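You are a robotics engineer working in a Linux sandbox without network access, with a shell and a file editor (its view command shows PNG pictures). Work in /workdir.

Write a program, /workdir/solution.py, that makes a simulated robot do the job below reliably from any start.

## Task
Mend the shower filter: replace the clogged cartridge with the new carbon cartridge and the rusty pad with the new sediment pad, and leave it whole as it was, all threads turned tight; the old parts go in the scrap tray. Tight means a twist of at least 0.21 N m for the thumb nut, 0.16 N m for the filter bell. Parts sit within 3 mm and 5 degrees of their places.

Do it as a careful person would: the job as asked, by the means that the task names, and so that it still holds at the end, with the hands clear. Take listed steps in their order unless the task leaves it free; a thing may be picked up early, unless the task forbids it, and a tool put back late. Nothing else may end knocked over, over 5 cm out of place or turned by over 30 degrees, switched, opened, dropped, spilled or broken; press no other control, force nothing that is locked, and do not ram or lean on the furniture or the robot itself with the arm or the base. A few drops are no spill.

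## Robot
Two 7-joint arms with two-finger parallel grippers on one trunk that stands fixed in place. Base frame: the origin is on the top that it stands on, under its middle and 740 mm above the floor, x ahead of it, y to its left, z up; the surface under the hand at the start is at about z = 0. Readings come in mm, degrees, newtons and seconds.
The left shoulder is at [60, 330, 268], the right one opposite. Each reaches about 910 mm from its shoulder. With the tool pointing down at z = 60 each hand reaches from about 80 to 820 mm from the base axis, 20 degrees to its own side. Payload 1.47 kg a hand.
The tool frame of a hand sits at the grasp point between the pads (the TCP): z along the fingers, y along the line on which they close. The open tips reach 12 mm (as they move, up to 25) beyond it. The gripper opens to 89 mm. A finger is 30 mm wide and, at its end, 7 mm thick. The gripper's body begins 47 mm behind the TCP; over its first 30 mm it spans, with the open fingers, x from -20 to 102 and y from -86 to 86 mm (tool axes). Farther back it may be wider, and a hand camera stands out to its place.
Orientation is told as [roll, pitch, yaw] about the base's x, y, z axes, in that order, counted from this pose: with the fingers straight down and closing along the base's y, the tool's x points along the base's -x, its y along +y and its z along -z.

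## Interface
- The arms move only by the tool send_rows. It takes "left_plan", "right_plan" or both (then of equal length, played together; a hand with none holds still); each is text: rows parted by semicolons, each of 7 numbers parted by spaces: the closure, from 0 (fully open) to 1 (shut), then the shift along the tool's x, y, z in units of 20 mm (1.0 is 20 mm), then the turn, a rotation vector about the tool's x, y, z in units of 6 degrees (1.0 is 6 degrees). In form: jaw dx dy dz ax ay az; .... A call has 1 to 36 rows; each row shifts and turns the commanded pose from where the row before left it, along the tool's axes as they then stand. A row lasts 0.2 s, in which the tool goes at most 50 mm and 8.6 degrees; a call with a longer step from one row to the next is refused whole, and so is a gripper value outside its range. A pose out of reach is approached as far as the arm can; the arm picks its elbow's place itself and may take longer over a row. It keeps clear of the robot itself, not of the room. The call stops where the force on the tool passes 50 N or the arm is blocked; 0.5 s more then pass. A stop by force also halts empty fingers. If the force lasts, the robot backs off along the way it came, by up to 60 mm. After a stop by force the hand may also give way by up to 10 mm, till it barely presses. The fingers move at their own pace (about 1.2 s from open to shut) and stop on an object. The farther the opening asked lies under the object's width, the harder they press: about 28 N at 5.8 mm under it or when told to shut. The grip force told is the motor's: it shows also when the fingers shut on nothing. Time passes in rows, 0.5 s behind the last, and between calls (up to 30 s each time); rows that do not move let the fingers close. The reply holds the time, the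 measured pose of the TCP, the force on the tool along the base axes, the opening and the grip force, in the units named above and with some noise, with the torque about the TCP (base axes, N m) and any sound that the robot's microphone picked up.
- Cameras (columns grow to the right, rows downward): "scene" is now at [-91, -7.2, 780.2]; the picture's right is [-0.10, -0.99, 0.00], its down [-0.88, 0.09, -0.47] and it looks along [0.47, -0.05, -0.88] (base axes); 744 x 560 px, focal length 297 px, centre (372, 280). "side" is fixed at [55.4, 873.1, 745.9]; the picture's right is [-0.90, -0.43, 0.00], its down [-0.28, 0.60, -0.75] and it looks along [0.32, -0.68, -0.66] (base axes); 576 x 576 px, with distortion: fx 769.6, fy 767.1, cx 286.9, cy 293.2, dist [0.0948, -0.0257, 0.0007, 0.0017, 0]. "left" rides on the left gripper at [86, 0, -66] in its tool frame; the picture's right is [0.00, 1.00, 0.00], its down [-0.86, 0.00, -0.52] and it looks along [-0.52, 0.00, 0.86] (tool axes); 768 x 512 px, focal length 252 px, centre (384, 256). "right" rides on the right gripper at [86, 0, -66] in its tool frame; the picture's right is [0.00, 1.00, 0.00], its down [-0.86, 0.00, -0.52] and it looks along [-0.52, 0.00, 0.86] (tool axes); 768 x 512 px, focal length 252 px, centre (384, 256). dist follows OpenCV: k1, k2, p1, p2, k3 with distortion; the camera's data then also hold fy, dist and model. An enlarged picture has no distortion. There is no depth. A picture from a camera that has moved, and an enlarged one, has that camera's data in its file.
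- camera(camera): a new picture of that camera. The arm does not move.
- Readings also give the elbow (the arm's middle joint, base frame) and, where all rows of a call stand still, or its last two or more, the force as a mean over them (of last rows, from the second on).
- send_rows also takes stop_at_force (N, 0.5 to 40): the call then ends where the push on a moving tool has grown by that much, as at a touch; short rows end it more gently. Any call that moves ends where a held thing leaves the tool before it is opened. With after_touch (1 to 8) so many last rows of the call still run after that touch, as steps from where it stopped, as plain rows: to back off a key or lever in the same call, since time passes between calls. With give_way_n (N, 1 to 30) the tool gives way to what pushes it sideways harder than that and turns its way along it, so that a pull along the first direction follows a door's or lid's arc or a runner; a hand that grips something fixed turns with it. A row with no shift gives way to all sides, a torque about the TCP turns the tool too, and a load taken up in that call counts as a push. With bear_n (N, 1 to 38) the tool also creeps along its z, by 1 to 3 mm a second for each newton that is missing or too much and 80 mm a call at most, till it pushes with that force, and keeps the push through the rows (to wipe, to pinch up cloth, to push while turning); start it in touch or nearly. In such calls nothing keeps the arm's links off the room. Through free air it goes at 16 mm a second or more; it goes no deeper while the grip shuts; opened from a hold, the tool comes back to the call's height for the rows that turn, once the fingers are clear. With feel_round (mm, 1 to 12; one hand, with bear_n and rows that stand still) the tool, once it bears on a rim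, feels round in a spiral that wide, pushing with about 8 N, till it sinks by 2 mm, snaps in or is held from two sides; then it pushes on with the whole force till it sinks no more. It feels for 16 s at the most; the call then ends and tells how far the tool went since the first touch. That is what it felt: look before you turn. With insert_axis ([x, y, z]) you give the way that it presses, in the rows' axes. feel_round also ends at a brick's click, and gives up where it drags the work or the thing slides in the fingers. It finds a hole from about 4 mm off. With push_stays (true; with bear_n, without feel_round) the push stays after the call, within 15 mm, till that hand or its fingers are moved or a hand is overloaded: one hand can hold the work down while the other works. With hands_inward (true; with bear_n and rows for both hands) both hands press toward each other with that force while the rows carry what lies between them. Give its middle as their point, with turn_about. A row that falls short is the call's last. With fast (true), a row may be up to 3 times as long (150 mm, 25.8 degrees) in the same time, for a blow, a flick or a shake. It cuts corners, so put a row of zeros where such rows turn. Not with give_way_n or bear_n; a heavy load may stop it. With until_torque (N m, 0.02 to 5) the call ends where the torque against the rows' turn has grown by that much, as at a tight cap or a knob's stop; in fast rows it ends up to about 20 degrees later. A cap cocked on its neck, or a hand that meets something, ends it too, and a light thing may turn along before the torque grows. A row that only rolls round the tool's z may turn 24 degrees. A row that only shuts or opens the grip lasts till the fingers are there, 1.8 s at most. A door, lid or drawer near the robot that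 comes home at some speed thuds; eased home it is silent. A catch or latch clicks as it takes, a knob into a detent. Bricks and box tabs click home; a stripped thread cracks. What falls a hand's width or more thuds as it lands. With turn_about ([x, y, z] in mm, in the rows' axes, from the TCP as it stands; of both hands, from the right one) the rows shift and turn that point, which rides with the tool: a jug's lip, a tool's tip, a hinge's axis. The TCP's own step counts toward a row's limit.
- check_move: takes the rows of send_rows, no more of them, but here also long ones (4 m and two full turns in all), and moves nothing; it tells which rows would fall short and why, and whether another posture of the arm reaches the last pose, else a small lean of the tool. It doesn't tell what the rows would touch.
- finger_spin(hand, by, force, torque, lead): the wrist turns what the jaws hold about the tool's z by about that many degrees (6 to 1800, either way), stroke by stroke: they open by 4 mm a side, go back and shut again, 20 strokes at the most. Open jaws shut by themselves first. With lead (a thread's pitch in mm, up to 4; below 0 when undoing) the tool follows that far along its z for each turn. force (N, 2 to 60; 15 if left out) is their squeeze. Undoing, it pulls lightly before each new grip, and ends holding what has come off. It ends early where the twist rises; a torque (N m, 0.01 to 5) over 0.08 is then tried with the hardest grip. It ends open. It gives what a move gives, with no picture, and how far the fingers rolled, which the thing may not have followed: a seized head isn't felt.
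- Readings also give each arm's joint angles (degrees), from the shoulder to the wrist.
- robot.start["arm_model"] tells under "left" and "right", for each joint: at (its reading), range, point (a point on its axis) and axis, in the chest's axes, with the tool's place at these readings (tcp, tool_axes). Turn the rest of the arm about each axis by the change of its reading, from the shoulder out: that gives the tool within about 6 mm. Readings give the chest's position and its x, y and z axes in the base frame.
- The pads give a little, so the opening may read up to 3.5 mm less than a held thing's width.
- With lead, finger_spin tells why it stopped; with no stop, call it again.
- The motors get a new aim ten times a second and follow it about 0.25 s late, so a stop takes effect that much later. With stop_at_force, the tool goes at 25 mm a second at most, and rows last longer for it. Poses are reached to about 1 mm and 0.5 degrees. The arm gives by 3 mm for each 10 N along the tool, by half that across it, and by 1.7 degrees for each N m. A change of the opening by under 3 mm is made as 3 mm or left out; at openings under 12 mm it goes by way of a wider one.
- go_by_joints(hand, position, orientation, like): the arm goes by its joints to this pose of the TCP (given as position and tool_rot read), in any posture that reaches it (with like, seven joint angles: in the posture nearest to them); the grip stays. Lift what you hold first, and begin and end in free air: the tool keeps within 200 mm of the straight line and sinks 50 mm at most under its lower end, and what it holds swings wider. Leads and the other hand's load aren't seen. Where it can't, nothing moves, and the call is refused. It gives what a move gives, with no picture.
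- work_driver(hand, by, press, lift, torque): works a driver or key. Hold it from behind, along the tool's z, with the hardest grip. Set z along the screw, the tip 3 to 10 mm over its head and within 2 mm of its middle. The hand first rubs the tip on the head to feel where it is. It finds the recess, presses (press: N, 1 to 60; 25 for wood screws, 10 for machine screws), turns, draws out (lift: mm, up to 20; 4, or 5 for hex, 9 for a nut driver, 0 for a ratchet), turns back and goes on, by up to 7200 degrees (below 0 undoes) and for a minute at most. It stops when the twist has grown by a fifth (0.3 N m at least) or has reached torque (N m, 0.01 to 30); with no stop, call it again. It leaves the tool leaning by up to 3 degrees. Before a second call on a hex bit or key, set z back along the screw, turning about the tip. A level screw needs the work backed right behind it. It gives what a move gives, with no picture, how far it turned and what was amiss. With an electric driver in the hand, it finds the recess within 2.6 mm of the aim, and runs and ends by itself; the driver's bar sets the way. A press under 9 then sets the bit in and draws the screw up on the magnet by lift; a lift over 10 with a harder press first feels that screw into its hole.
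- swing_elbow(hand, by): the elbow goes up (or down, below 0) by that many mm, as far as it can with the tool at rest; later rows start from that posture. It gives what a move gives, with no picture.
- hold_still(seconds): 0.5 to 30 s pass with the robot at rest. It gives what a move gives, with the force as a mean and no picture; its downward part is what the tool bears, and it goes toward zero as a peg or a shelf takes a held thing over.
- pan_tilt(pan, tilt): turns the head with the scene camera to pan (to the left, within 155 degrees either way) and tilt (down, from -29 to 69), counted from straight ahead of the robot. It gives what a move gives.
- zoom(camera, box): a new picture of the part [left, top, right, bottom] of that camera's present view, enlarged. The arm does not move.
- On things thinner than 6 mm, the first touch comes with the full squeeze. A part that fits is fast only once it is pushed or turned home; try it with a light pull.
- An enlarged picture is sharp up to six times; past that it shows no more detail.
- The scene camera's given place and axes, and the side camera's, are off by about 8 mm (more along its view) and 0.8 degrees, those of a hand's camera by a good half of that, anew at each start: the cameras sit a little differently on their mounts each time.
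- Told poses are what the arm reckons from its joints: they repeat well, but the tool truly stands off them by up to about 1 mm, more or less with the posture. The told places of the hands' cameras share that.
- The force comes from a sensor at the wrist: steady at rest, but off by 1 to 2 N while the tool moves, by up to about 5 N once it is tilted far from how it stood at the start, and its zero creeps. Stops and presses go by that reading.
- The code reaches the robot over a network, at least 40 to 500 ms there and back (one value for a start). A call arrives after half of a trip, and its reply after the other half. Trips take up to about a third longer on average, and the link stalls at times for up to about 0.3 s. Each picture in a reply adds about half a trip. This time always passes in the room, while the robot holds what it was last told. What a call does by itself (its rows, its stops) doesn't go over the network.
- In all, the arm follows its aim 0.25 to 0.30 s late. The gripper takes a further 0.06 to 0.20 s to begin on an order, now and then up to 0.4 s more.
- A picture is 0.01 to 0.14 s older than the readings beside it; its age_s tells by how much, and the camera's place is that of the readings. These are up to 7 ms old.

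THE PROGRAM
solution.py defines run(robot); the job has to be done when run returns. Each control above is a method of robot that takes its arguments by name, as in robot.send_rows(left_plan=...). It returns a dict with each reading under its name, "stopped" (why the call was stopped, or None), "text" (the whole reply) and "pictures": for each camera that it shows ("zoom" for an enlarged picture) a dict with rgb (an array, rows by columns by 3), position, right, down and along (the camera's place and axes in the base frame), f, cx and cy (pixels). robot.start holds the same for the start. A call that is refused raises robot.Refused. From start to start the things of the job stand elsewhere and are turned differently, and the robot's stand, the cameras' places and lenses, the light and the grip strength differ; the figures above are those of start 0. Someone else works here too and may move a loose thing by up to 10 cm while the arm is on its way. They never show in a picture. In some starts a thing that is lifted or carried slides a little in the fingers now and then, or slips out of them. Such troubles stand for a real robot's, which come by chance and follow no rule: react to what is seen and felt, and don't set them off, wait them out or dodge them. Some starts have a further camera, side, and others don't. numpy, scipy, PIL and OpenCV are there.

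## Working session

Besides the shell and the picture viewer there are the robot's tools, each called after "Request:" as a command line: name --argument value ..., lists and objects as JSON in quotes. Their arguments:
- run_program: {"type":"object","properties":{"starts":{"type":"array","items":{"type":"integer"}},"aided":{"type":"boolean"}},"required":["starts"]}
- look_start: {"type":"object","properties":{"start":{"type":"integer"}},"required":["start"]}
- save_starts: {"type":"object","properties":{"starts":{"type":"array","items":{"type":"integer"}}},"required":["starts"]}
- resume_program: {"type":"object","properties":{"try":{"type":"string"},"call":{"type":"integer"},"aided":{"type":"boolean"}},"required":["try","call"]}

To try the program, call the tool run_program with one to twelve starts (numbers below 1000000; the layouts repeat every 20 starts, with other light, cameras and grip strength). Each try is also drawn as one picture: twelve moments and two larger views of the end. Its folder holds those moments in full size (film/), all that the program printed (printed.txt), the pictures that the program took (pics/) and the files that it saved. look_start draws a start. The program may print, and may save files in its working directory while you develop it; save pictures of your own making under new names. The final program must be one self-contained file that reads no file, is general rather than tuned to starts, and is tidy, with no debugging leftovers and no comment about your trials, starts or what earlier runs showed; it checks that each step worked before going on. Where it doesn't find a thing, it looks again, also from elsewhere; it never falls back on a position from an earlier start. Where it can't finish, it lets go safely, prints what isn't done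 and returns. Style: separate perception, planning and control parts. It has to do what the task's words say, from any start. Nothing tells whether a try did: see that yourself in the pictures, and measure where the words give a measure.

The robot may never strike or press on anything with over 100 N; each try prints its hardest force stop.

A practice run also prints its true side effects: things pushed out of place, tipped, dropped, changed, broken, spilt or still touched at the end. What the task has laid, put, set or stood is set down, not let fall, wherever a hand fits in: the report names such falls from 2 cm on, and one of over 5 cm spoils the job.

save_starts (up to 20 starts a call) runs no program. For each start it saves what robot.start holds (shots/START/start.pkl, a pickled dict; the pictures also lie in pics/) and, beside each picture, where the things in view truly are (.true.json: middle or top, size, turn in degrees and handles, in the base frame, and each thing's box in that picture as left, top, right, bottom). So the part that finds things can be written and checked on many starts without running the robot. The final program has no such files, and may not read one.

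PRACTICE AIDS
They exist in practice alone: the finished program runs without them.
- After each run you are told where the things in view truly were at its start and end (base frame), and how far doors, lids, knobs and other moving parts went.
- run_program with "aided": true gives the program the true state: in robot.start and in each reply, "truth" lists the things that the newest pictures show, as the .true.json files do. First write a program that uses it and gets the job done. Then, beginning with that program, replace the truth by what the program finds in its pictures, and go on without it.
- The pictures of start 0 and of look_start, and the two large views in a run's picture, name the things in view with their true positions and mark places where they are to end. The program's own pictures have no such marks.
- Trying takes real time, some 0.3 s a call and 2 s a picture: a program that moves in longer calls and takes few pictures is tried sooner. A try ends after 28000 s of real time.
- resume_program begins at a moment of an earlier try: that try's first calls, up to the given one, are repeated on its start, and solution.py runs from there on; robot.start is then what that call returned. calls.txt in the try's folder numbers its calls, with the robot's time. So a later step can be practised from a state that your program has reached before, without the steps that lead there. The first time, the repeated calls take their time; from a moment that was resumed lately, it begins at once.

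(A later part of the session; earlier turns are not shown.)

```bash
cd /workdir && cat src/e_control.py
```

```text
# =============================================================================
# Control
# =============================================================================


class Mishap(Exception):
    """A step did not work; it can be tried again."""


class OutOfReach(Mishap):
    """The arm at work cannot get there."""


class Arm:
    """One arm with its gripper and camera."""

    MOST_ROWS = 36
    PARKED = ([250, 600, 440], 30, [40, -55, -42, 101, -39, 120, 20])
    READY = ([300, 100, 400], -44, [44, -20, 0, 108, 0, 91, 0])

    def __init__(self, robot, hand):
        self.robot, self.hand = robot, hand
        self.closure = 0.0
        self.load = self.hold = None    # the part in the fingers, and its pose in the tool's axes
        self.width = 0.0                # of what they were last shut on
        self.mount = self.wood = None
        self.camera = self.picture = None
        self.read(robot.start)

    # ---- readings

    def call(self, control, **arguments):
        try:
            return getattr(self.robot, control)(**arguments)
        except self.robot.Refused as refusal:
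            raise Mishap(f"the robot refused: {refusal}") from refusal

    def read(self, reply):
        def reading(name):
            return reply[f"{self.hand}_{name}"]

        rotation = Rotation.from_euler("xyz", reading("tool_rot"), degrees=True)
        self.pose = Pose(reading("position"), rotation.as_matrix() @ TOOL_DOWN)
        self.opening = reading("grip_width")
        self.torque = reading("ft_torque")[2]

    @property
    def load_pose(self):
        return self.pose @ self.hold

    def is_holding(self):
        return -4.5 < self.opening - self.width < 4

    def look(self):
        """The camera's whole picture."""
        self.send([Pose()])
        self.picture = self.call("camera", camera=self.hand)["pictures"][self.hand]
        self.camera = self.pose.inverse() @ picture_pose(self.picture)
        view = View(self.picture, self.mount or Pose(), self.wood)
        self.wood = view.wood
        return view

    def zoom(self, points, margin):
        """An enlarged picture of the points and so many mm round them."""
        size = np.array(self.picture["rgb"].shape[1::-1])
        local = (self.pose @ self.camera @ (self.mount or Pose())).local(np.atleast_2d(points))
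        scales = self.picture["f"] / np.maximum(local[:, 2:], 20)
        pixels = [self.picture["cx"], self.picture["cy"]] + local[:, :2] * scales
        low, high = (pixels - margin * scales).min(0), (pixels + margin * scales).max(0)
        box = size * np.clip(max((high - low) / size), 1 / 6, 1)
        corner = np.clip((low + high - box) / 2, 0, size - box)
        edges = [int(edge) for edge in (*corner, *(corner + box))]
        reply = self.call("zoom", camera=self.hand, box=edges)
        return View(reply["pictures"]["zoom"], self.mount or Pose(), self.wood)

    # ---- rows

    def plan(self, steps):
        rows = ([self.closure, *(step.p / 20), *(turn_vector(step.R) / 6)] for step in steps)
        return {f"{self.hand}_plan": ";".join(" ".join(f"{v:.4f}" for v in row) for row in rows)}

    def steps(self, poses):
        return [before.inverse() @ after for before, after in zip([self.pose] + poses, poses)]

    def send(self, steps, **options):
        """Play steps in the tool's axes; True if the robot stopped them."""
        for first in range(0, len(steps), self.MOST_ROWS):
            reply = self.call("send_rows", **self.plan(steps[first:first + self.MOST_ROWS]),
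                              **options)
            self.read(reply)
            if self.load and not self.is_holding():
                raise Mishap(f"the {self.load.name} left the fingers")
            if reply["stopped"]:
                return True
            if any("out of reach" in key for key in reply):
                raise OutOfReach("the arm fell short")
        return False

    def reaches(self, poses):
        """How many of the poses the arm would reach, one after the other."""
        reply = self.call("check_move", **self.plan(self.steps(poses)))
        short = re.search(r"\d+", reply.get(f"{self.hand} hand would fall short", ""))
        return int(short.group()) - 1 if short else len(poses)

    def can_follow(self, corners):
        poses = [pose for start, end in zip([self.pose] + corners, corners)
                 for pose in path(self.hand, start, end, stride=400, twist=60)]
        return self.reaches(poses) == len(poses)

    # ---- moves

    def move(self, end):
        """A move through free air."""
        if are_close(self.pose, end, 2, 1):
            return
        if self.send(self.steps(path(self.hand, self.pose, end))):
            raise Mishap("the hand was stopped on its way")

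    def feel_to(self, end, stride=5.0, force=4.0):
        """A slow move that ends at a touch; True if it did."""
        return self.send(self.steps(path(self.hand, self.pose, end, stride)), stop_at_force=force)

    def settle(self, end):
        """Take out what a move has left of its error, and come to rest."""
        for _ in range(3):
            if are_close(self.pose, end, 0.6, 0.35):
                break
            self.send(self.steps(path(self.hand, self.pose, end)) + [Pose()])

    def roll(self, degrees, pitch=0.0, step=23.0, **options):
        """Roll about the tool's z, following a thread; True if the robot stopped it."""
        count = math.ceil(abs(degrees) / step)
        by = degrees / count
        return self.send([Pose(UP * pitch * by / 360, turn(UP * by))] * count, **options)

    def roll_to(self, end):
        degrees = roll_of(self.hand, self.pose) - roll_of(self.hand, end)
        if abs(degrees) > 5 and self.roll(degrees):
            raise Mishap("the hand was stopped as it turned")
        self.settle(end)

    def go_by_joints(self, posture):
        (x, y, z), facing, joints = posture
        side = SIDE[self.hand]
        self.read(self.call("go_by_joints", hand=self.hand, position=[x, side * y, z],
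                            orientation=[0, 0, wrap(side * facing - 180)], like=joints))

    def rise(self, height, force=None):
        """Go up, by feel if a force is given; where the arm falls short, inward as well."""
        for inward in (0, 50):
            end = self.pose.moved(inward * heading(bearing(MIDDLE - self.pose.p)))
            with contextlib.suppress(OutOfReach):
                if self.pose.p[2] > height - 2:
                    return
                if not force and not inward:
                    self.move(end.at_height(height))
                elif self.feel_to(end.at_height(height), force=force or 4):
                    raise Mishap("the hand is held back on its way up")

    # ---- fingers

    def open(self, width):
        self.load = self.hold = None
        closure = max(1 - width / FULL_OPENING, 0)
        if closure != self.closure:
            self.closure = closure
            self.send([Pose()])

    def grip(self, part, pose):
        """Shut the fingers on the part that stands at this pose."""
        self.width = grip_width(part, pose)
        self.closure = 1 - (self.width - SQUEEZE) / FULL_OPENING
        self.send([Pose()])
        if not self.is_holding():
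            raise Mishap(f"the fingers missed the {part.name}")
        self.load, self.hold = part, self.pose.inverse() @ pose

    # ---- threads

    def pulls_free(self):
        """Whether the held part comes along with a light pull."""
        start = self.pose.p[2]
        for _ in range(3):
            if self.send([Pose(-UP)] * 5, stop_at_force=4):
                break
            if self.pose.p[2] > start + 3.5:
                return True
        return False

    def press_and_roll(self, degrees):
        """Roll slowly while bearing down, so that the loose head keeps its place."""
        self.roll(degrees, step=2, bear_n=8, give_way_n=2)

    def tighten(self, least, zero):
        """Creep on till the twist has been over the least for some steps; True if it was."""
        twists, steps_over = [0.0, 0.0], 0
        for _ in range(18):
            self.press_and_roll(3)
            twists.append(self.torque - zero)
            steps_over += np.median(twists[-3:]) > least
            if steps_over == 4:
                return True
        return False
```

```bash
cd /workdir && cat src/d_planning.py
```

```text
# =============================================================================
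# Planning
# =============================================================================

ASIDE, IN_TRAY, ON_FILTER = "aside", "in the scrap tray", "on the filter"
STEPS = ((BELL, ASIDE), (NUT, ASIDE), (OLD_PAD, IN_TRAY), (RING, ASIDE), (OLD_CARTRIDGE, IN_TRAY),
         (NEW_CARTRIDGE, ON_FILTER), (RING, ON_FILTER), (NEW_PAD, ON_FILTER), (NUT, ON_FILTER),
         (BELL, ON_FILTER))

SIDE = {"left": 1, "right": -1}
FULL_OPENING = 89.0
MOST_ROLL = 140
PLAY = 17          # how much wider than a part the fingers open
SQUEEZE = 11       # how much narrower they are told to shut, which gives the full force
STAND_OFF = 45     # how far back from a grip the hand stops for a last look
LEANS = (0, -10, 10, -20, 20, -32, 32, -45, 45, -62, 62)    # of the tool from a part's axis
SLIGHT_LEAN = 25
CROSSWISE = 76     # the lean from which on the hand cannot stand a part up
CLUTTER_TOP = 80
BESIDE = 85        # how far from the stem the bell goes up and down
MIDDLE = np.array([290.0, 0.0, 0.0])    # of the room that the arms work in
ROBOT = (((Cylinder(70, 0, 300),), Pose([60, 330, 0])),
         ((Cylinder(70, 0, 300),), Pose([60, -330, 0])),
         ((Box(55, 35, 0, 700),), Pose()))


class Scene:
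    """What is known of the things on the table."""

    def __init__(self):
        self.stack = [OLD_CARTRIDGE, RING, OLD_PAD, NUT, BELL]
        self.loose = {NEW_CARTRIDGE: None, NEW_PAD: None}
        self.head = self.tray = self.board = self.leaflet = None
        self.last_slip = None
        self.bare = self.clutter = None

    def seat_of(self, part):
        return upright(*self.head(UP * (part.seat + part.height))[:2], part.seat)

    def pose_of(self, part):
        return self.seat_of(part) if self.head and part in self.stack else self.loose.get(part)

    def on_stem(self, pose):
        return flat_distance(pose.p, self.head.p) < 8 and pose.p[2] > 30

    def in_tray(self, part, pose):
        x, y, _ = self.tray.local(part.middle(pose))
        return abs(x) < TRAY[0].half_x - 15 and abs(y) < TRAY[0].half_y - 15

    def may_rest(self, part, pose):
        """Whether there is something under a part seen at this pose."""
        on_clutter = self.clutter is not None and self.clutter[cell_of(pose.p)] < part.radius
        highest = STEM_TOP + 4 if self.on_stem(pose) else CLUTTER_TOP if on_clutter else 16
        return -14 < part.lowest(pose) < highest

    def remove(self, part):
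        self.loose.pop(part, None)
        self.stack = [other for other in self.stack if other is not part]

    def put(self, part, pose):
        self.remove(part)
        if pose and self.on_stem(pose) and abs(pose.p[2] - part.seat) < 1 and pose.tilt < 3:
            self.stack.append(part)
        else:
            self.loose[part] = pose

    def things(self, but=None, head=True):
        """The shapes and poses of the things that stand up from the table."""
        things = [(part.shape, pose) for part, pose in self.loose.items() if part is not but]
        things += [(TRAY, self.tray), (LEAFLET, self.leaflet)]
        things += [(filter_shape(self.stack), self.head)] if head else []
        return [(shape, pose) for shape, pose in things if pose]

    def in_view(self, but=None):
        """All that is known to hide the table."""
        return self.things(but) + list(ROBOT) + ([(BOARD, self.board)] if self.board else [])

    def clear_level(self):
        """The height from which on anything may be carried over the filter and the parts."""
        tops = [part.seat + part.height for part in self.stack]
        return 20 + max(tops + self.loose_tops() + [BELL.height])

    def loose_tops(self):
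        return [pose.p[2] + part.height for part, pose in self.loose.items() if pose]

    def level_at(self, place):
        """The height from which on the bell may be carried over this place."""
        if flat_distance(place, self.head.p) < BESIDE - 6:
            return self.clear_level()
        if self.clutter[cell_of(place)] < BELL.radius + 8:
            return CLUTTER_TOP + 10
        return 12 + max(self.loose_tops() + [BOARD_TOP + NEW_CARTRIDGE.height])


def shoulder(hand):
    return np.array([60.0, 330.0 * SIDE[hand], 268.0])


def azimuth(tool):
    return bearing(swing(tool.axis, -UP) @ tool.R[:, 0])


def roll_of(hand, tool):
    """How far the hand's camera is turned from facing away from the shoulder."""
    return wrap(azimuth(tool) - bearing(tool.p - shoulder(hand)))


def are_close(one, other, distance, degrees):
    miss = one.inverse() @ other
    return np.linalg.norm(miss.p) < distance and np.linalg.norm(turn_vector(miss.R)) < degrees


def rolled(tool, degrees):
    return tool @ Pose(R=turn([0, 0, degrees]))


def may_reach(hand, tool):
    wrist = tool([0, 0, -247]) - shoulder(hand)
    stretch = math.hypot(math.hypot(*wrist[:2]) - 76, wrist[2])
    return 104 < stretch < 645 and abs(roll_of(hand, tool)) <= MOST_ROLL


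def path(hand, start, end, stride=45.0, twist=8.0):
    """Poses along a straight line, turning the way that keeps the wrist within its range."""
    swept = wrap(bearing(end.p - shoulder(hand)) - bearing(start.p - shoulder(hand)))
    turned = swept + roll_of(hand, end) - roll_of(hand, start)
    count = math.ceil(max(np.linalg.norm(end.p - start.p) / stride,
                          (abs(turned) + 1.3 * angle(start.axis, end.axis)) / twist, 1))
    poses = []
    for share in np.linspace(0, 1, count + 1)[1:]:
        axis = start.axis + share * (end.axis - start.axis)
        tool = tool_down(start.p + share * (end.p - start.p), azimuth(start) + share * turned)
        poses.append(Pose(tool.p, swing(-UP, axis / np.linalg.norm(axis)) @ tool.R))
    return poses


def safe_height(scene, tool, load):
    """The height of the TCP at which the fingers and their load pass over what is there.

    The bell bounces far if it falls, so it is kept low; the hand on it is high enough anyway.
    """
    low = load is BELL and tool.tilt < SLIGHT_LEAN
    level = scene.level_at(tool.p) if low else scene.clear_level()
    return level + 26 + (load.tips if load else 0) + tool.tilt / 2


def way_over(scene, hand, start, end, load):
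    """The corners of the way up, across at a safe height, and down."""
    poses = [start] + path(hand, start, end, stride=8)
    tilted = max(start, end, key=lambda pose: pose.tilt)
    heights = [safe_height(scene, Pose(pose.p, tilted.R), load) for pose in poses]
    if flat_distance(start.p, end.p) < 10 and abs(wrap(azimuth(end) - azimuth(start))) < 10:
        heights = [max(start.p[2], end.p[2])] * len(poses)
    corners = [start.at_height(max(start.p[2], heights[0]))]
    for pose, height, next_height in zip(poses, heights, heights[1:]):
        if height != next_height:
            corners += [pose.at_height(height), pose.at_height(next_height)]
    return corners + [end.at_height(max(end.p[2], heights[-1]))]


def stand_off(tool):
    """The pose from which the open fingers slide down past what they are to grip."""
    way = UP - (UP @ tool.R[:, 1]) * tool.R[:, 1]
    return tool.moved(STAND_OFF * way / np.linalg.norm(way))


def tip_reach(opening):
    """How far the finger tips stand beyond the TCP; they swing forward as they shut."""
    return math.sqrt(55 ** 2 - (35.5 - (FULL_OPENING - opening) / 2) ** 2) - 30


def hand_points(opening):
    """Points on the fingers, their links, the camera and the wrist, in the tool's axes."""
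    tip, inner = tip_reach(opening), opening / 2
    blocks = (((-15, 15), (inner, inner + 8), (tip - 17, tip)),
              ((-15, 15), (inner, inner + 17), (tip - 45, tip - 17)),
              ((-20, 20), (inner, inner + 42), (-77, tip - 45)),
              ((20, 102), (0, 25), (-100, -47)),
              ((-45, 45), (0, 55), (-200, -77)))
    half = np.vstack([np.mgrid[x[0]:x[1]:4j, y[0]:y[1]:3j, z[0]:z[1]:3j].reshape(3, -1).T
                      for x, y, z in blocks])
    return np.vstack([half, half * [1, -1, 1]])


def gaps(things, points):
    """How far each point is from the nearest of the things."""
    nearest = np.full(len(points), np.inf)
    for shape, pose in things:
        local = pose.local(points)
        nearest = np.min([nearest] + [solid.gap(local) for solid in shape], 0)
    return nearest


def grip_width(part, pose):
    """Across the place where a part is gripped, given its pose on the table or in the hand."""
    return part.waist[0] if part.waist and pose.tilt > SLIGHT_LEAN else part.width


def clearances(scene, tools, part, width, at_head):
    """For each pose, the room of the open and the shut hand: to things, and to clutter."""
    own = np.vstack([hand_points(width), hand_points(width + PLAY)])
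    points = np.array([tool(own) for tool in tools]).reshape(-1, 3)
    room = gaps(scene.things(but=part, head=not at_head), points)
    room[points[:, 2] < 1] = -np.inf
    if scene.board:
        over_board = gaps([(BOARD, scene.board)], points * [1, 1, 0]) < 3
        room[over_board & (points[:, 2] < BOARD_TOP + 1)] = -np.inf
    clutter = np.maximum(scene.clutter[cell_of(points)], points[:, 2] - CLUTTER_TOP)
    return room.reshape(len(tools), -1).min(1), clutter.reshape(len(tools), -1).min(1)


def ranked(scene, hand, now, options, part, width, at_head, least_room=2):
    """Of (tool pose, cost) options, the poses with room for the hand, best first."""
    options = [(tool, cost) for tool, cost in options if may_reach(hand, tool)]
    if not options:
        return []
    tools = [tool for tool, _ in options]
    room, clutter = clearances(scene, tools, part, width, at_head)
    rolls = np.array([roll_of(hand, tool) for tool in tools])
    costs = (np.array([cost for _, cost in options]) + 2 * np.maximum(16 - room, 0)
             + 200 * (room < 2) + 2 * np.maximum(12 - clutter, 0) + (rolls / 40) ** 2
             + abs(rolls - roll_of(hand, now)) / 30)
    return [tools[k] for k in np.argsort(costs) if room[k] > least_room]


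def leaning(degrees):
    return TOOL_DOWN @ turn([0, degrees, 0])


def tip_grips(part, most_lean, highers):
    """(Tool in the part's axes, cost). Fingers that lean hold it near their lower corner."""
    options = [(Pose(UP * (part.tips + higher), leaning(lean))
                @ Pose([np.clip(lean / 4, -12, 12), 0, -tip_reach(part.width)]),
                2.5 * abs(lean) + 4 * higher)
               for lean in LEANS if abs(lean) <= most_lean for higher in highers]
    return [option for option in options if option[0](hand_points(part.width))[:, 2].min() > 1.2]


def waist_grips(part):
    """(Tool in the part's axes, cost). Crosswise fingers can only lay it down elsewhere."""
    height = part.waist[1]
    kinds = [(45, height), (62, height)] + [(90, height - lower) for lower in (0, 25, 50)]
    return [(Pose(UP * z, leaning(side * lean)) @ Pose([0, 0, -5]), 2.5 * lean)
            for lean, z in kinds for side in (-1, 1)]


def grips(scene, hand, now, part, pose):
    """Tool poses that take the part where it is, best first."""
    at_head, width = scene.on_stem(pose), grip_width(part, pose)
    fallen = pose.tilt > SLIGHT_LEAN
    if width != part.width:
        kinds = waist_grips(part)
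    elif at_head:
        kinds = tip_grips(part, 0, (0,))
    else:
        kinds = tip_grips(part, 90 if fallen else SLIGHT_LEAN, (0, 3))
    tools = [(pose @ upright(0, 0, yaw=spin) @ grip, cost)
             for grip, cost in kinds for spin in range(0, 360, 15)]
    options = [(tool, cost + (tool.tilt / 6) ** 2)
               for tool, cost in tools if angle(tool.axis, -UP) < 70]
    return ranked(scene, hand, now, options, part, width, at_head, -5 if fallen else 2)


def free_spots(scene, hand, part, most=12):
    """(Place, cost) on bare wood, in easy reach and out of the way of the work still to come.

    To the sides the table is trusted only as far as something is known to stand on it.
    """
    points = table_from(70)[::5, ::5].reshape(-1, 3)
    ys = [pose.p[1] for _, pose in scene.in_view()]
    points = points[(points[:, 1] >= min(ys)) & (points[:, 1] <= max(ys))]
    points = points[scene.bare[cell_of(points)] > part.radius + 8]
    if scene.board:
        points = points[gaps([(BOARD, scene.board)], points) > part.radius + 10]
    shares = [scene.clutter[cell_of(points)] / (50 + part.height / 2),
              gaps(ROBOT, points) / (100 + part.height / 3)]
    for shape, pose in scene.things(but=part):
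        tall = part is BELL or shape is BELL.shape
        shares.append(gaps([(shape, pose)], points) / (120 if tall else 70))
    fits = gaps(scene.things(but=part), points) > part.radius + 12
    reach = np.linalg.norm((points - shoulder(hand))[:, :2], axis=1)
    costs = (150 * (1 - np.minimum(np.min(shares, 0), 1))
             + np.maximum(abs(reach - 440) - 180, 0) / 2
             + np.linalg.norm(points - scene.head.p, axis=1) / 15
             + np.maximum(abs(points[:, 0] - MIDDLE[0]) - 110, 0) * 0.8)
    spots = []
    for k in np.argsort(costs):
        if fits[k] and all(flat_distance(points[k], spot) > 35 for spot, _ in spots):
            spots.append((points[k], costs[k]))
    return spots[:most]


def tray_slots(scene, part):
    """(Place, cost) on the tray's floor; the ends come first, to leave room for another."""
    others = [other.middle(pose) for other, pose in scene.loose.items()
              if pose and other is not part]
    slots = [(scene.tray([x, y, TRAY_FLOOR]), abs(abs(x) - 35) + abs(y) / 3)
             for x in (-43, -35, -20, 0, 20, 35, 43) for y in (-20, 0, 20)]
    return [slot for slot in slots if all(flat_distance(slot[0], p) > 58 for p in others)]


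def placings(scene, hand, now, part, hold, goal):
    """Tool poses that leave the held part upright at the goal if they can, best first."""
    if hold.tilt > CROSSWISE:
        return layings(scene, hand, now, part, hold)
    if goal == ON_FILTER:
        places = [(scene.seat_of(part).p, 0)]
    else:
        places = tray_slots(scene, part) if goal == IN_TRAY else free_spots(scene, hand, part)
    options = [(upright(*place, spin) @ hold.inverse(), cost)
               for place, cost in places for spin in range(0, 360, 20)]
    if goal == ON_FILTER and part is BELL:
        coming = bearing(scene.head.p - now.p)
        options = [(tool, abs(wrap(azimuth(tool) - coming)) / 3) for tool, _ in options]
    return ranked(scene, hand, now, options, part, grip_width(part, hold), goal == ON_FILTER)


def layings(scene, hand, now, part, hold):
    """Tool poses that lay a part that is held crosswise where it can then be stood up."""
    options = []
    for (place, cost), way in itertools.product(free_spots(scene, hand, part), range(0, 360, 20)):
        held = tool_down(place, way) @ hold
        level = swing(held.axis, heading(bearing(held.axis))) @ held.R
        pose = Pose(place + UP * part.radius, level) @ Pose(-UP * part.height / 2)
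        spine = pose(np.outer(np.linspace(0, part.height, 6), UP)) * [1, 1, 0]
        if min(gaps(scene.in_view(but=part), spine).min(),
               scene.clutter[cell_of(spine)].min()) > part.radius:
            askew = abs(wrap(bearing(pose.axis) - bearing(shoulder(hand) - place)))
            options.append((pose @ hold.inverse(), cost + askew / 4))
    tools = ranked(scene, hand, now, options, part, grip_width(part, hold), False)[:24]
    return [tool for tool in tools
            if any((grip.inverse() @ tool @ hold).tilt < CROSSWISE
                   for grip in grips(scene, hand, tool, part, tool @ hold)[:1])]


def hover(scene, tool, part, goal):
    """Where the hand stops, before it leaves the part with this pose, to see both clearly."""
    if goal == ON_FILTER:
        tool = tool.moved(-(BESIDE if part is BELL else part.radius + 15) * heading(azimuth(tool)))
    return tool.at_height(safe_height(scene, tool, part))


def placing_at(place, now, hold):
    """The tool pose, turned as little as may be from now, with the held part on this axis."""
    held = now @ hold
    return Pose(place.p, swing(held.axis, place.axis) @ held.R) @ hold.inverse()


def next_stop(part, hold, goal):
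    """The goal, or aside for a new grip if the part sits too askew in the fingers for it."""
    if goal == ON_FILTER and part.pitch:
        return goal if hold.tilt < 3.5 and math.hypot(*hold.p[:2]) < 3 else ASIDE
    return goal if hold.tilt < SLIGHT_LEAN else ASIDE


def rolls_with_room(scene, hand, tool, part, way):
    """The tool rolled on in steps of 10 degrees, for as long as the hand has room."""
    count = int((MOST_ROLL + way * roll_of(hand, tool)) / 10)
    tools = [rolled(tool, way * 10 * k) for k in range(count + 1)]
    room, _ = clearances(scene, tools, part, part.width, at_head=True)
    return tools[:int(np.argmin(np.r_[room[1:] > 8, False])) + 1]


def calibration_poses(hand, head):
    """Tool poses round the filter, at several heights and on and off its axis."""
    poses = []
    for roll, height, aside in ((110, 310, 0), (110, 225, 0), (55, 245, 60), (0, 225, 0),
                                (-25, 300, -60), (-55, 225, 0), (-110, 235, 40)):
        tool = tool_down(head.p + UP * height, bearing(head.p - shoulder(hand)) + roll)
        poses.append(tool @ Pose([0, aside, 0]))
    return poses if hand == "right" else poses[::-1]


def whereabouts(view, scene, part):
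    """Where a loose part may be by a wide view, the likeliest places first."""
    if scene.loose[part]:
        yield scene.loose[part]
    yield from sightings(view, part, BOARD_TOP / 2)
    yield from (scene.seat_of(part).at_height(z) for z in (part.seat + part.thread, 115))
    if scene.clutter is not None:
        yield from newcomers(view, part, scene.in_view(but=part), scene.clutter)
    last = scene.loose[part] or scene.last_slip
    if last and part.height > part.radius:
        yield from lying_near(view, part, last.p)


def viewpoints(hand):
    """Tool poses that look over the table: the first takes in all of it."""
    others = [np.array(point) for point in ((300, 150, 380), (280, -130, 380), (330, 330, 400))]
    return [tool_down([220, 0, 400], 180)] + [
        tool_down(point, bearing(point - shoulder(hand)) + roll)
        for point, roll in zip(others, (-60 * SIDE[hand], 0, 60 * SIDE[hand]))]
```

```bash
cd /workdir && cat src/a_geometry.py src/b_things.py
```

```text
"""Mend the shower filter.

The file has five parts: geometry, the things of the job, perception, planning
and control, and last the job itself. Lengths are in mm, angles in degrees.
"""
import contextlib
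import functools
import itertools
import math
import re
from dataclasses import dataclass, replace

import cv2
import numpy as np
from scipy import ndimage
from scipy.spatial.transform import Rotation

# =============================================================================
# Geometry
# =============================================================================

UP = np.array([0.0, 0.0, 1.0])
TOOL_DOWN = np.diag([-1.0, 1.0, -1.0])


def turn(vector):
    """Rotation matrix of a rotation vector in degrees."""
    return Rotation.from_rotvec(np.array(vector, float), degrees=True).as_matrix()


def turn_vector(matrix):
    return Rotation.from_matrix(matrix).as_rotvec(degrees=True)


def swing(start, end):
    """The least rotation that takes one unit vector to another."""
    axis = np.cross(start, end)
    size = np.linalg.norm(axis)
    return turn(axis / size * angle(start, end)) if size > 1e-9 else np.eye(3)


def angle(a, b):
    return math.degrees(math.acos(np.clip(np.dot(a, b), -1, 1)))


def bearing(vector):
    return math.degrees(math.atan2(vector[1], vector[0]))


def heading(degrees):
    return np.array([math.cos(math.radians(degrees)), math.sin(math.radians(degrees)), 0.0])


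def circle(radius, count=36):
    return radius * np.array([heading(360 * k / count) for k in range(count)])


def wrap(degrees):
    return (degrees + 180) % 360 - 180


def flat_distance(a, b):
    return math.hypot(a[0] - b[0], a[1] - b[1])


class Pose:
    """A place p and axes R (as columns)."""

    def __init__(self, p=(0, 0, 0), R=None):
        self.p = np.array(p, float)
        self.R = np.eye(3) if R is None else np.array(R, float)

    def __matmul__(self, other):
        return Pose(self.p + self.R @ other.p, self.R @ other.R)

    def __call__(self, points):
        return np.asarray(points, float) @ self.R.T + self.p

    def inverse(self):
        return Pose(-self.R.T @ self.p, self.R.T)

    def local(self, points):
        return (np.asarray(points, float) - self.p) @ self.R

    def moved(self, shift):
        return Pose(self.p + shift, self.R)

    def raised(self, height):
        return self.moved(UP * height)

    def at_height(self, z):
        return Pose([self.p[0], self.p[1], z], self.R)

    def nudged(self, change):
        """Shifted and turned in its own axes by six numbers."""
        return self @ Pose(change[:3], turn(change[3:]))

    @property
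    def axis(self):
        return self.R[:, 2]

    @property
    def yaw(self):
        return bearing(self.R[:, 0])

    @property
    def tilt(self):
        return min(angle(self.axis, UP), angle(self.axis, -UP))


def swung(pose, pivot, vector):
    """The pose turned about a point by a rotation vector."""
    return Pose(pivot) @ Pose(R=turn(vector)) @ pose.moved(-pivot)


def upright(x, y, z=0.0, yaw=0.0):
    return Pose([x, y, z], turn([0, 0, yaw]))


def tool_down(point, azimuth):
    """The tool pointing down, with its camera toward the azimuth."""
    return Pose(point, turn([0, 0, azimuth - 180]) @ TOOL_DOWN)


# =============================================================================
# The things of the job
# =============================================================================


@dataclass(frozen=True)
class Cylinder:
    """A cylinder on the z axis."""
    radius: float
    foot: float
    top: float
    seen: str = "top foot side"    # the edges that show in pictures
    sidelong: str = ""             # those that show as well when it is seen from its side

    def edges(self, eye):
        """Points on its edges as seen from the eye, and their tangents."""
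        distance = math.hypot(eye[0], eye[1])
        seen = self.seen + (self.sidelong if abs(eye[2] - self.top) < distance else "")
        edges = []
        for name, z in (("top", self.top), ("foot", self.foot)):
            if name in seen:
                a = np.linspace(0, 2 * np.pi, int(24 + 2 * self.radius), endpoint=False)
                ring = np.c_[np.cos(a), np.sin(a), 0 * a]
                edges.append((ring * self.radius + UP * z, np.cross(UP, ring)))
        if "side" in seen and distance > 1.2 * self.radius:
            line = np.outer(np.arange(self.foot + 1.5, self.top - 1, 3), UP)
            aside = math.degrees(math.acos(self.radius / distance))
            for way in (bearing(eye) - aside, bearing(eye) + aside):
                edges.append((line + self.radius * heading(way), 0 * line + UP))
        return edges

    def hides(self, points, eye):
        ray = eye - points
        rise = np.where(abs(ray[:, 2]) < 1e-6, 1e-6, ray[:, 2])
        ends = (np.array([[self.foot + 0.2], [self.top - 0.2]]) - points[:, 2]) / rise
        first, last = np.maximum(ends.min(0), 0), np.minimum(ends.max(0), 1)
        along = -(points[:, :2] * ray[:, :2]).sum(1) / ((ray[:, :2] ** 2).sum(1) + 1e-9)
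        nearest = points[:, :2] + np.clip(along, first, last)[:, None] * ray[:, :2]
        return (first < last) & (np.hypot(*nearest.T) < self.radius - 0.05)

    def gap(self, points):
        aside = np.hypot(points[:, 0], points[:, 1]) - self.radius
        return np.maximum(aside, np.maximum(points[:, 2] - self.top, self.foot - points[:, 2]))


@dataclass(frozen=True)
class Box:
    """A box about the z axis, hollow if it has a wall. Its top or its silhouette shows."""
    half_x: float
    half_y: float
    foot: float
    top: float
    seen: str = "top"
    wall: float = 0.0

    def edges(self, eye):
        edges = []
        for side in range(4 if self.seen else 0):
            out, half = (self.half_y, self.half_x) if side % 2 else (self.half_x, self.half_y)
            normal, tangent = heading(90 * side), heading(90 * side + 90)
            z = self.foot if self.seen == "silhouette" and eye @ normal > out else self.top
            line = np.outer(np.linspace(-0.85, 0.85, 26) * half, tangent)
            edges.append((line + out * normal + UP * z, 0 * line + tangent))
        return edges

    def hides(self, points, eye):
        return np.zeros(len(points), bool)

    def gap(self, points):
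        aside = np.maximum(abs(points[:, 0]) - self.half_x, abs(points[:, 1]) - self.half_y)
        if self.wall:
            aside = np.maximum(aside, -aside - self.wall)
        return np.maximum(aside, points[:, 2] - self.top)


def lifted(shape, height, **changes):
    return tuple(replace(solid, foot=solid.foot + height, top=solid.top + height, **changes)
                 for solid in shape)


@dataclass(frozen=True)
class Colour:
    """Log ratios to the table's wood: red to green, blue to green, and brightness."""
    mean: tuple
    spread: tuple

    def likeness(self, tones):
        return np.exp(-0.5 * (((tones - self.mean) / self.spread) ** 2).sum(-1))


WOOD = Colour((0.02, -0.065, -0.1), (0.07, 0.085, 0.5))
WHITE = Colour((-0.09, 0.15, 0.33), (0.06, 0.06, 0.2))
PAPER = Colour((-0.08, 0.13, 0.05), (0.06, 0.06, 0.25))
GREY = Colour((-0.1, 0.17, -0.15), (0.06, 0.07, 0.4))
BLUE = Colour((-0.5, 0.6, -0.35), (0.22, 0.22, 0.4))
TEAL = Colour((-0.58, 0.12, -0.05), (0.22, 0.12, 0.4))
ORANGE = Colour((0.42, -0.42, -0.3), (0.18, 0.25, 0.4))
TAN = Colour((0.04, -0.11, -0.3), (0.06, 0.09, 0.2))
RED = Colour((0.8, 0.15, -0.8), (0.35, 0.15, 0.6))


@dataclass(frozen=True, eq=False)
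class Part:
    """A round part of the filter. Its frame is at the middle of its foot, z up its axis."""
    name: str
    shape: tuple
    colour: Colour
    face: tuple          # inner radius, outer radius and height of its coloured upper face
    seat: float          # height of its foot in the whole filter
    height: float
    width: float         # across the place where it is gripped
    tips: float          # height of the finger tips over its foot when gripped
    pitch: float = 0.0   # of its thread
    thread: float = 0.0  # how far over the seat its foot meets the thread
    tight: float = 0.0   # the least twist, in N m
    waist: tuple = ()    # width and height of the place where it is gripped once it has toppled

    @property
    def radius(self):
        return max(solid.radius for solid in self.shape)

    def middle(self, pose):
        return pose(UP * self.height / 2)

    def lowest(self, pose):
        return (self.middle(pose)[2] - self.height / 2 * abs(pose.axis[2])
                - self.radius * math.hypot(*pose.axis[:2]))


def disc(name, colour, height, seat):
    shape = (Cylinder(24.9, 0.7, height - 0.7), Cylinder(6.6, 0.7, height - 0.7, "top foot"))
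    return Part(name, shape, colour, (7, 25, height), seat, height, width=50, tips=2.5)


def cartridge(name, colour):
    shape = (Cylinder(24.9, 0.8, 5.4, "top foot"), Cylinder(24.3, 6.4, 36, "foot side"),
             Cylinder(24.9, 36.6, 41.3, "top foot"), Cylinder(6.6, 0.7, 41.3, "top"))
    return Part(name, shape, colour, (7, 25, 42), seat=46, height=42, width=50, tips=21)


OLD_CARTRIDGE = cartridge("clogged cartridge", TAN)
NEW_CARTRIDGE = cartridge("new carbon cartridge", BLUE)
RING = disc("mineral ring", TEAL, height=16, seat=88)
OLD_PAD = disc("rusty pad", ORANGE, height=12, seat=104)
NEW_PAD = disc("new sediment pad", WHITE, height=12, seat=104)
NUT = Part("thumb nut", (Cylinder(14.6, 0.7, 13.3), Cylinder(4.4, 0.7, 13.5, "top")),
           GREY, (4.6, 14.5, 14), seat=116, height=14, width=29, tips=3,
           pitch=1.25, thread=11, tight=0.21)
BELL = Part("filter bell",
            (Cylinder(33.5, 0, 13.6, "", "top foot side"), Cylinder(31.6, 13.6, 101, "", "side"),
             Cylinder(32.5, 101, 103.8, "top foot"), Cylinder(16.7, 108, 128.8, "top side"),
             Cylinder(14.75, 128.8, 131, "top")),
            WHITE, (0, 32, 106), seat=36, height=131, width=33.5, tips=115.5,
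            pitch=2.5, thread=7.5, tight=0.16, waist=(63, 80))

STEM_TOP = 128.0
BASE = (Box(58.6, 40.9, 0, 8), Box(66, 12, 0, 34, ""), Cylinder(35, 8, 46, ""))
STEM = (Cylinder(6, 46, 113, "side"), Cylinder(4, 113, 127, "side"),
        Cylinder(3, 127, STEM_TOP, "top"))
TRAY_FLOOR = 4.0
TRAY = (Box(79, 59, 5, 29.5, "silhouette", wall=4),)
BOARD_TOP = 8.0
BOARD = (Box(45, 85, 0, BOARD_TOP),)
LEAFLET = (Box(148.5, 210, -150, 0),)
LEAFLET_FACE = Pose(R=turn([0, -63, 0])) @ Pose([148.5, 0, 0])


def filter_shape(parts):
    """The head with these parts on it. Discs have play on the stem, so they only hide."""
    if BELL in parts:
        return BASE + lifted(BELL.shape, BELL.seat)
    shape = BASE + STEM
    for part in parts:
        shape += lifted(part.shape, part.seat, **({} if part.pitch else {"seen": ""}))
    return shape
```

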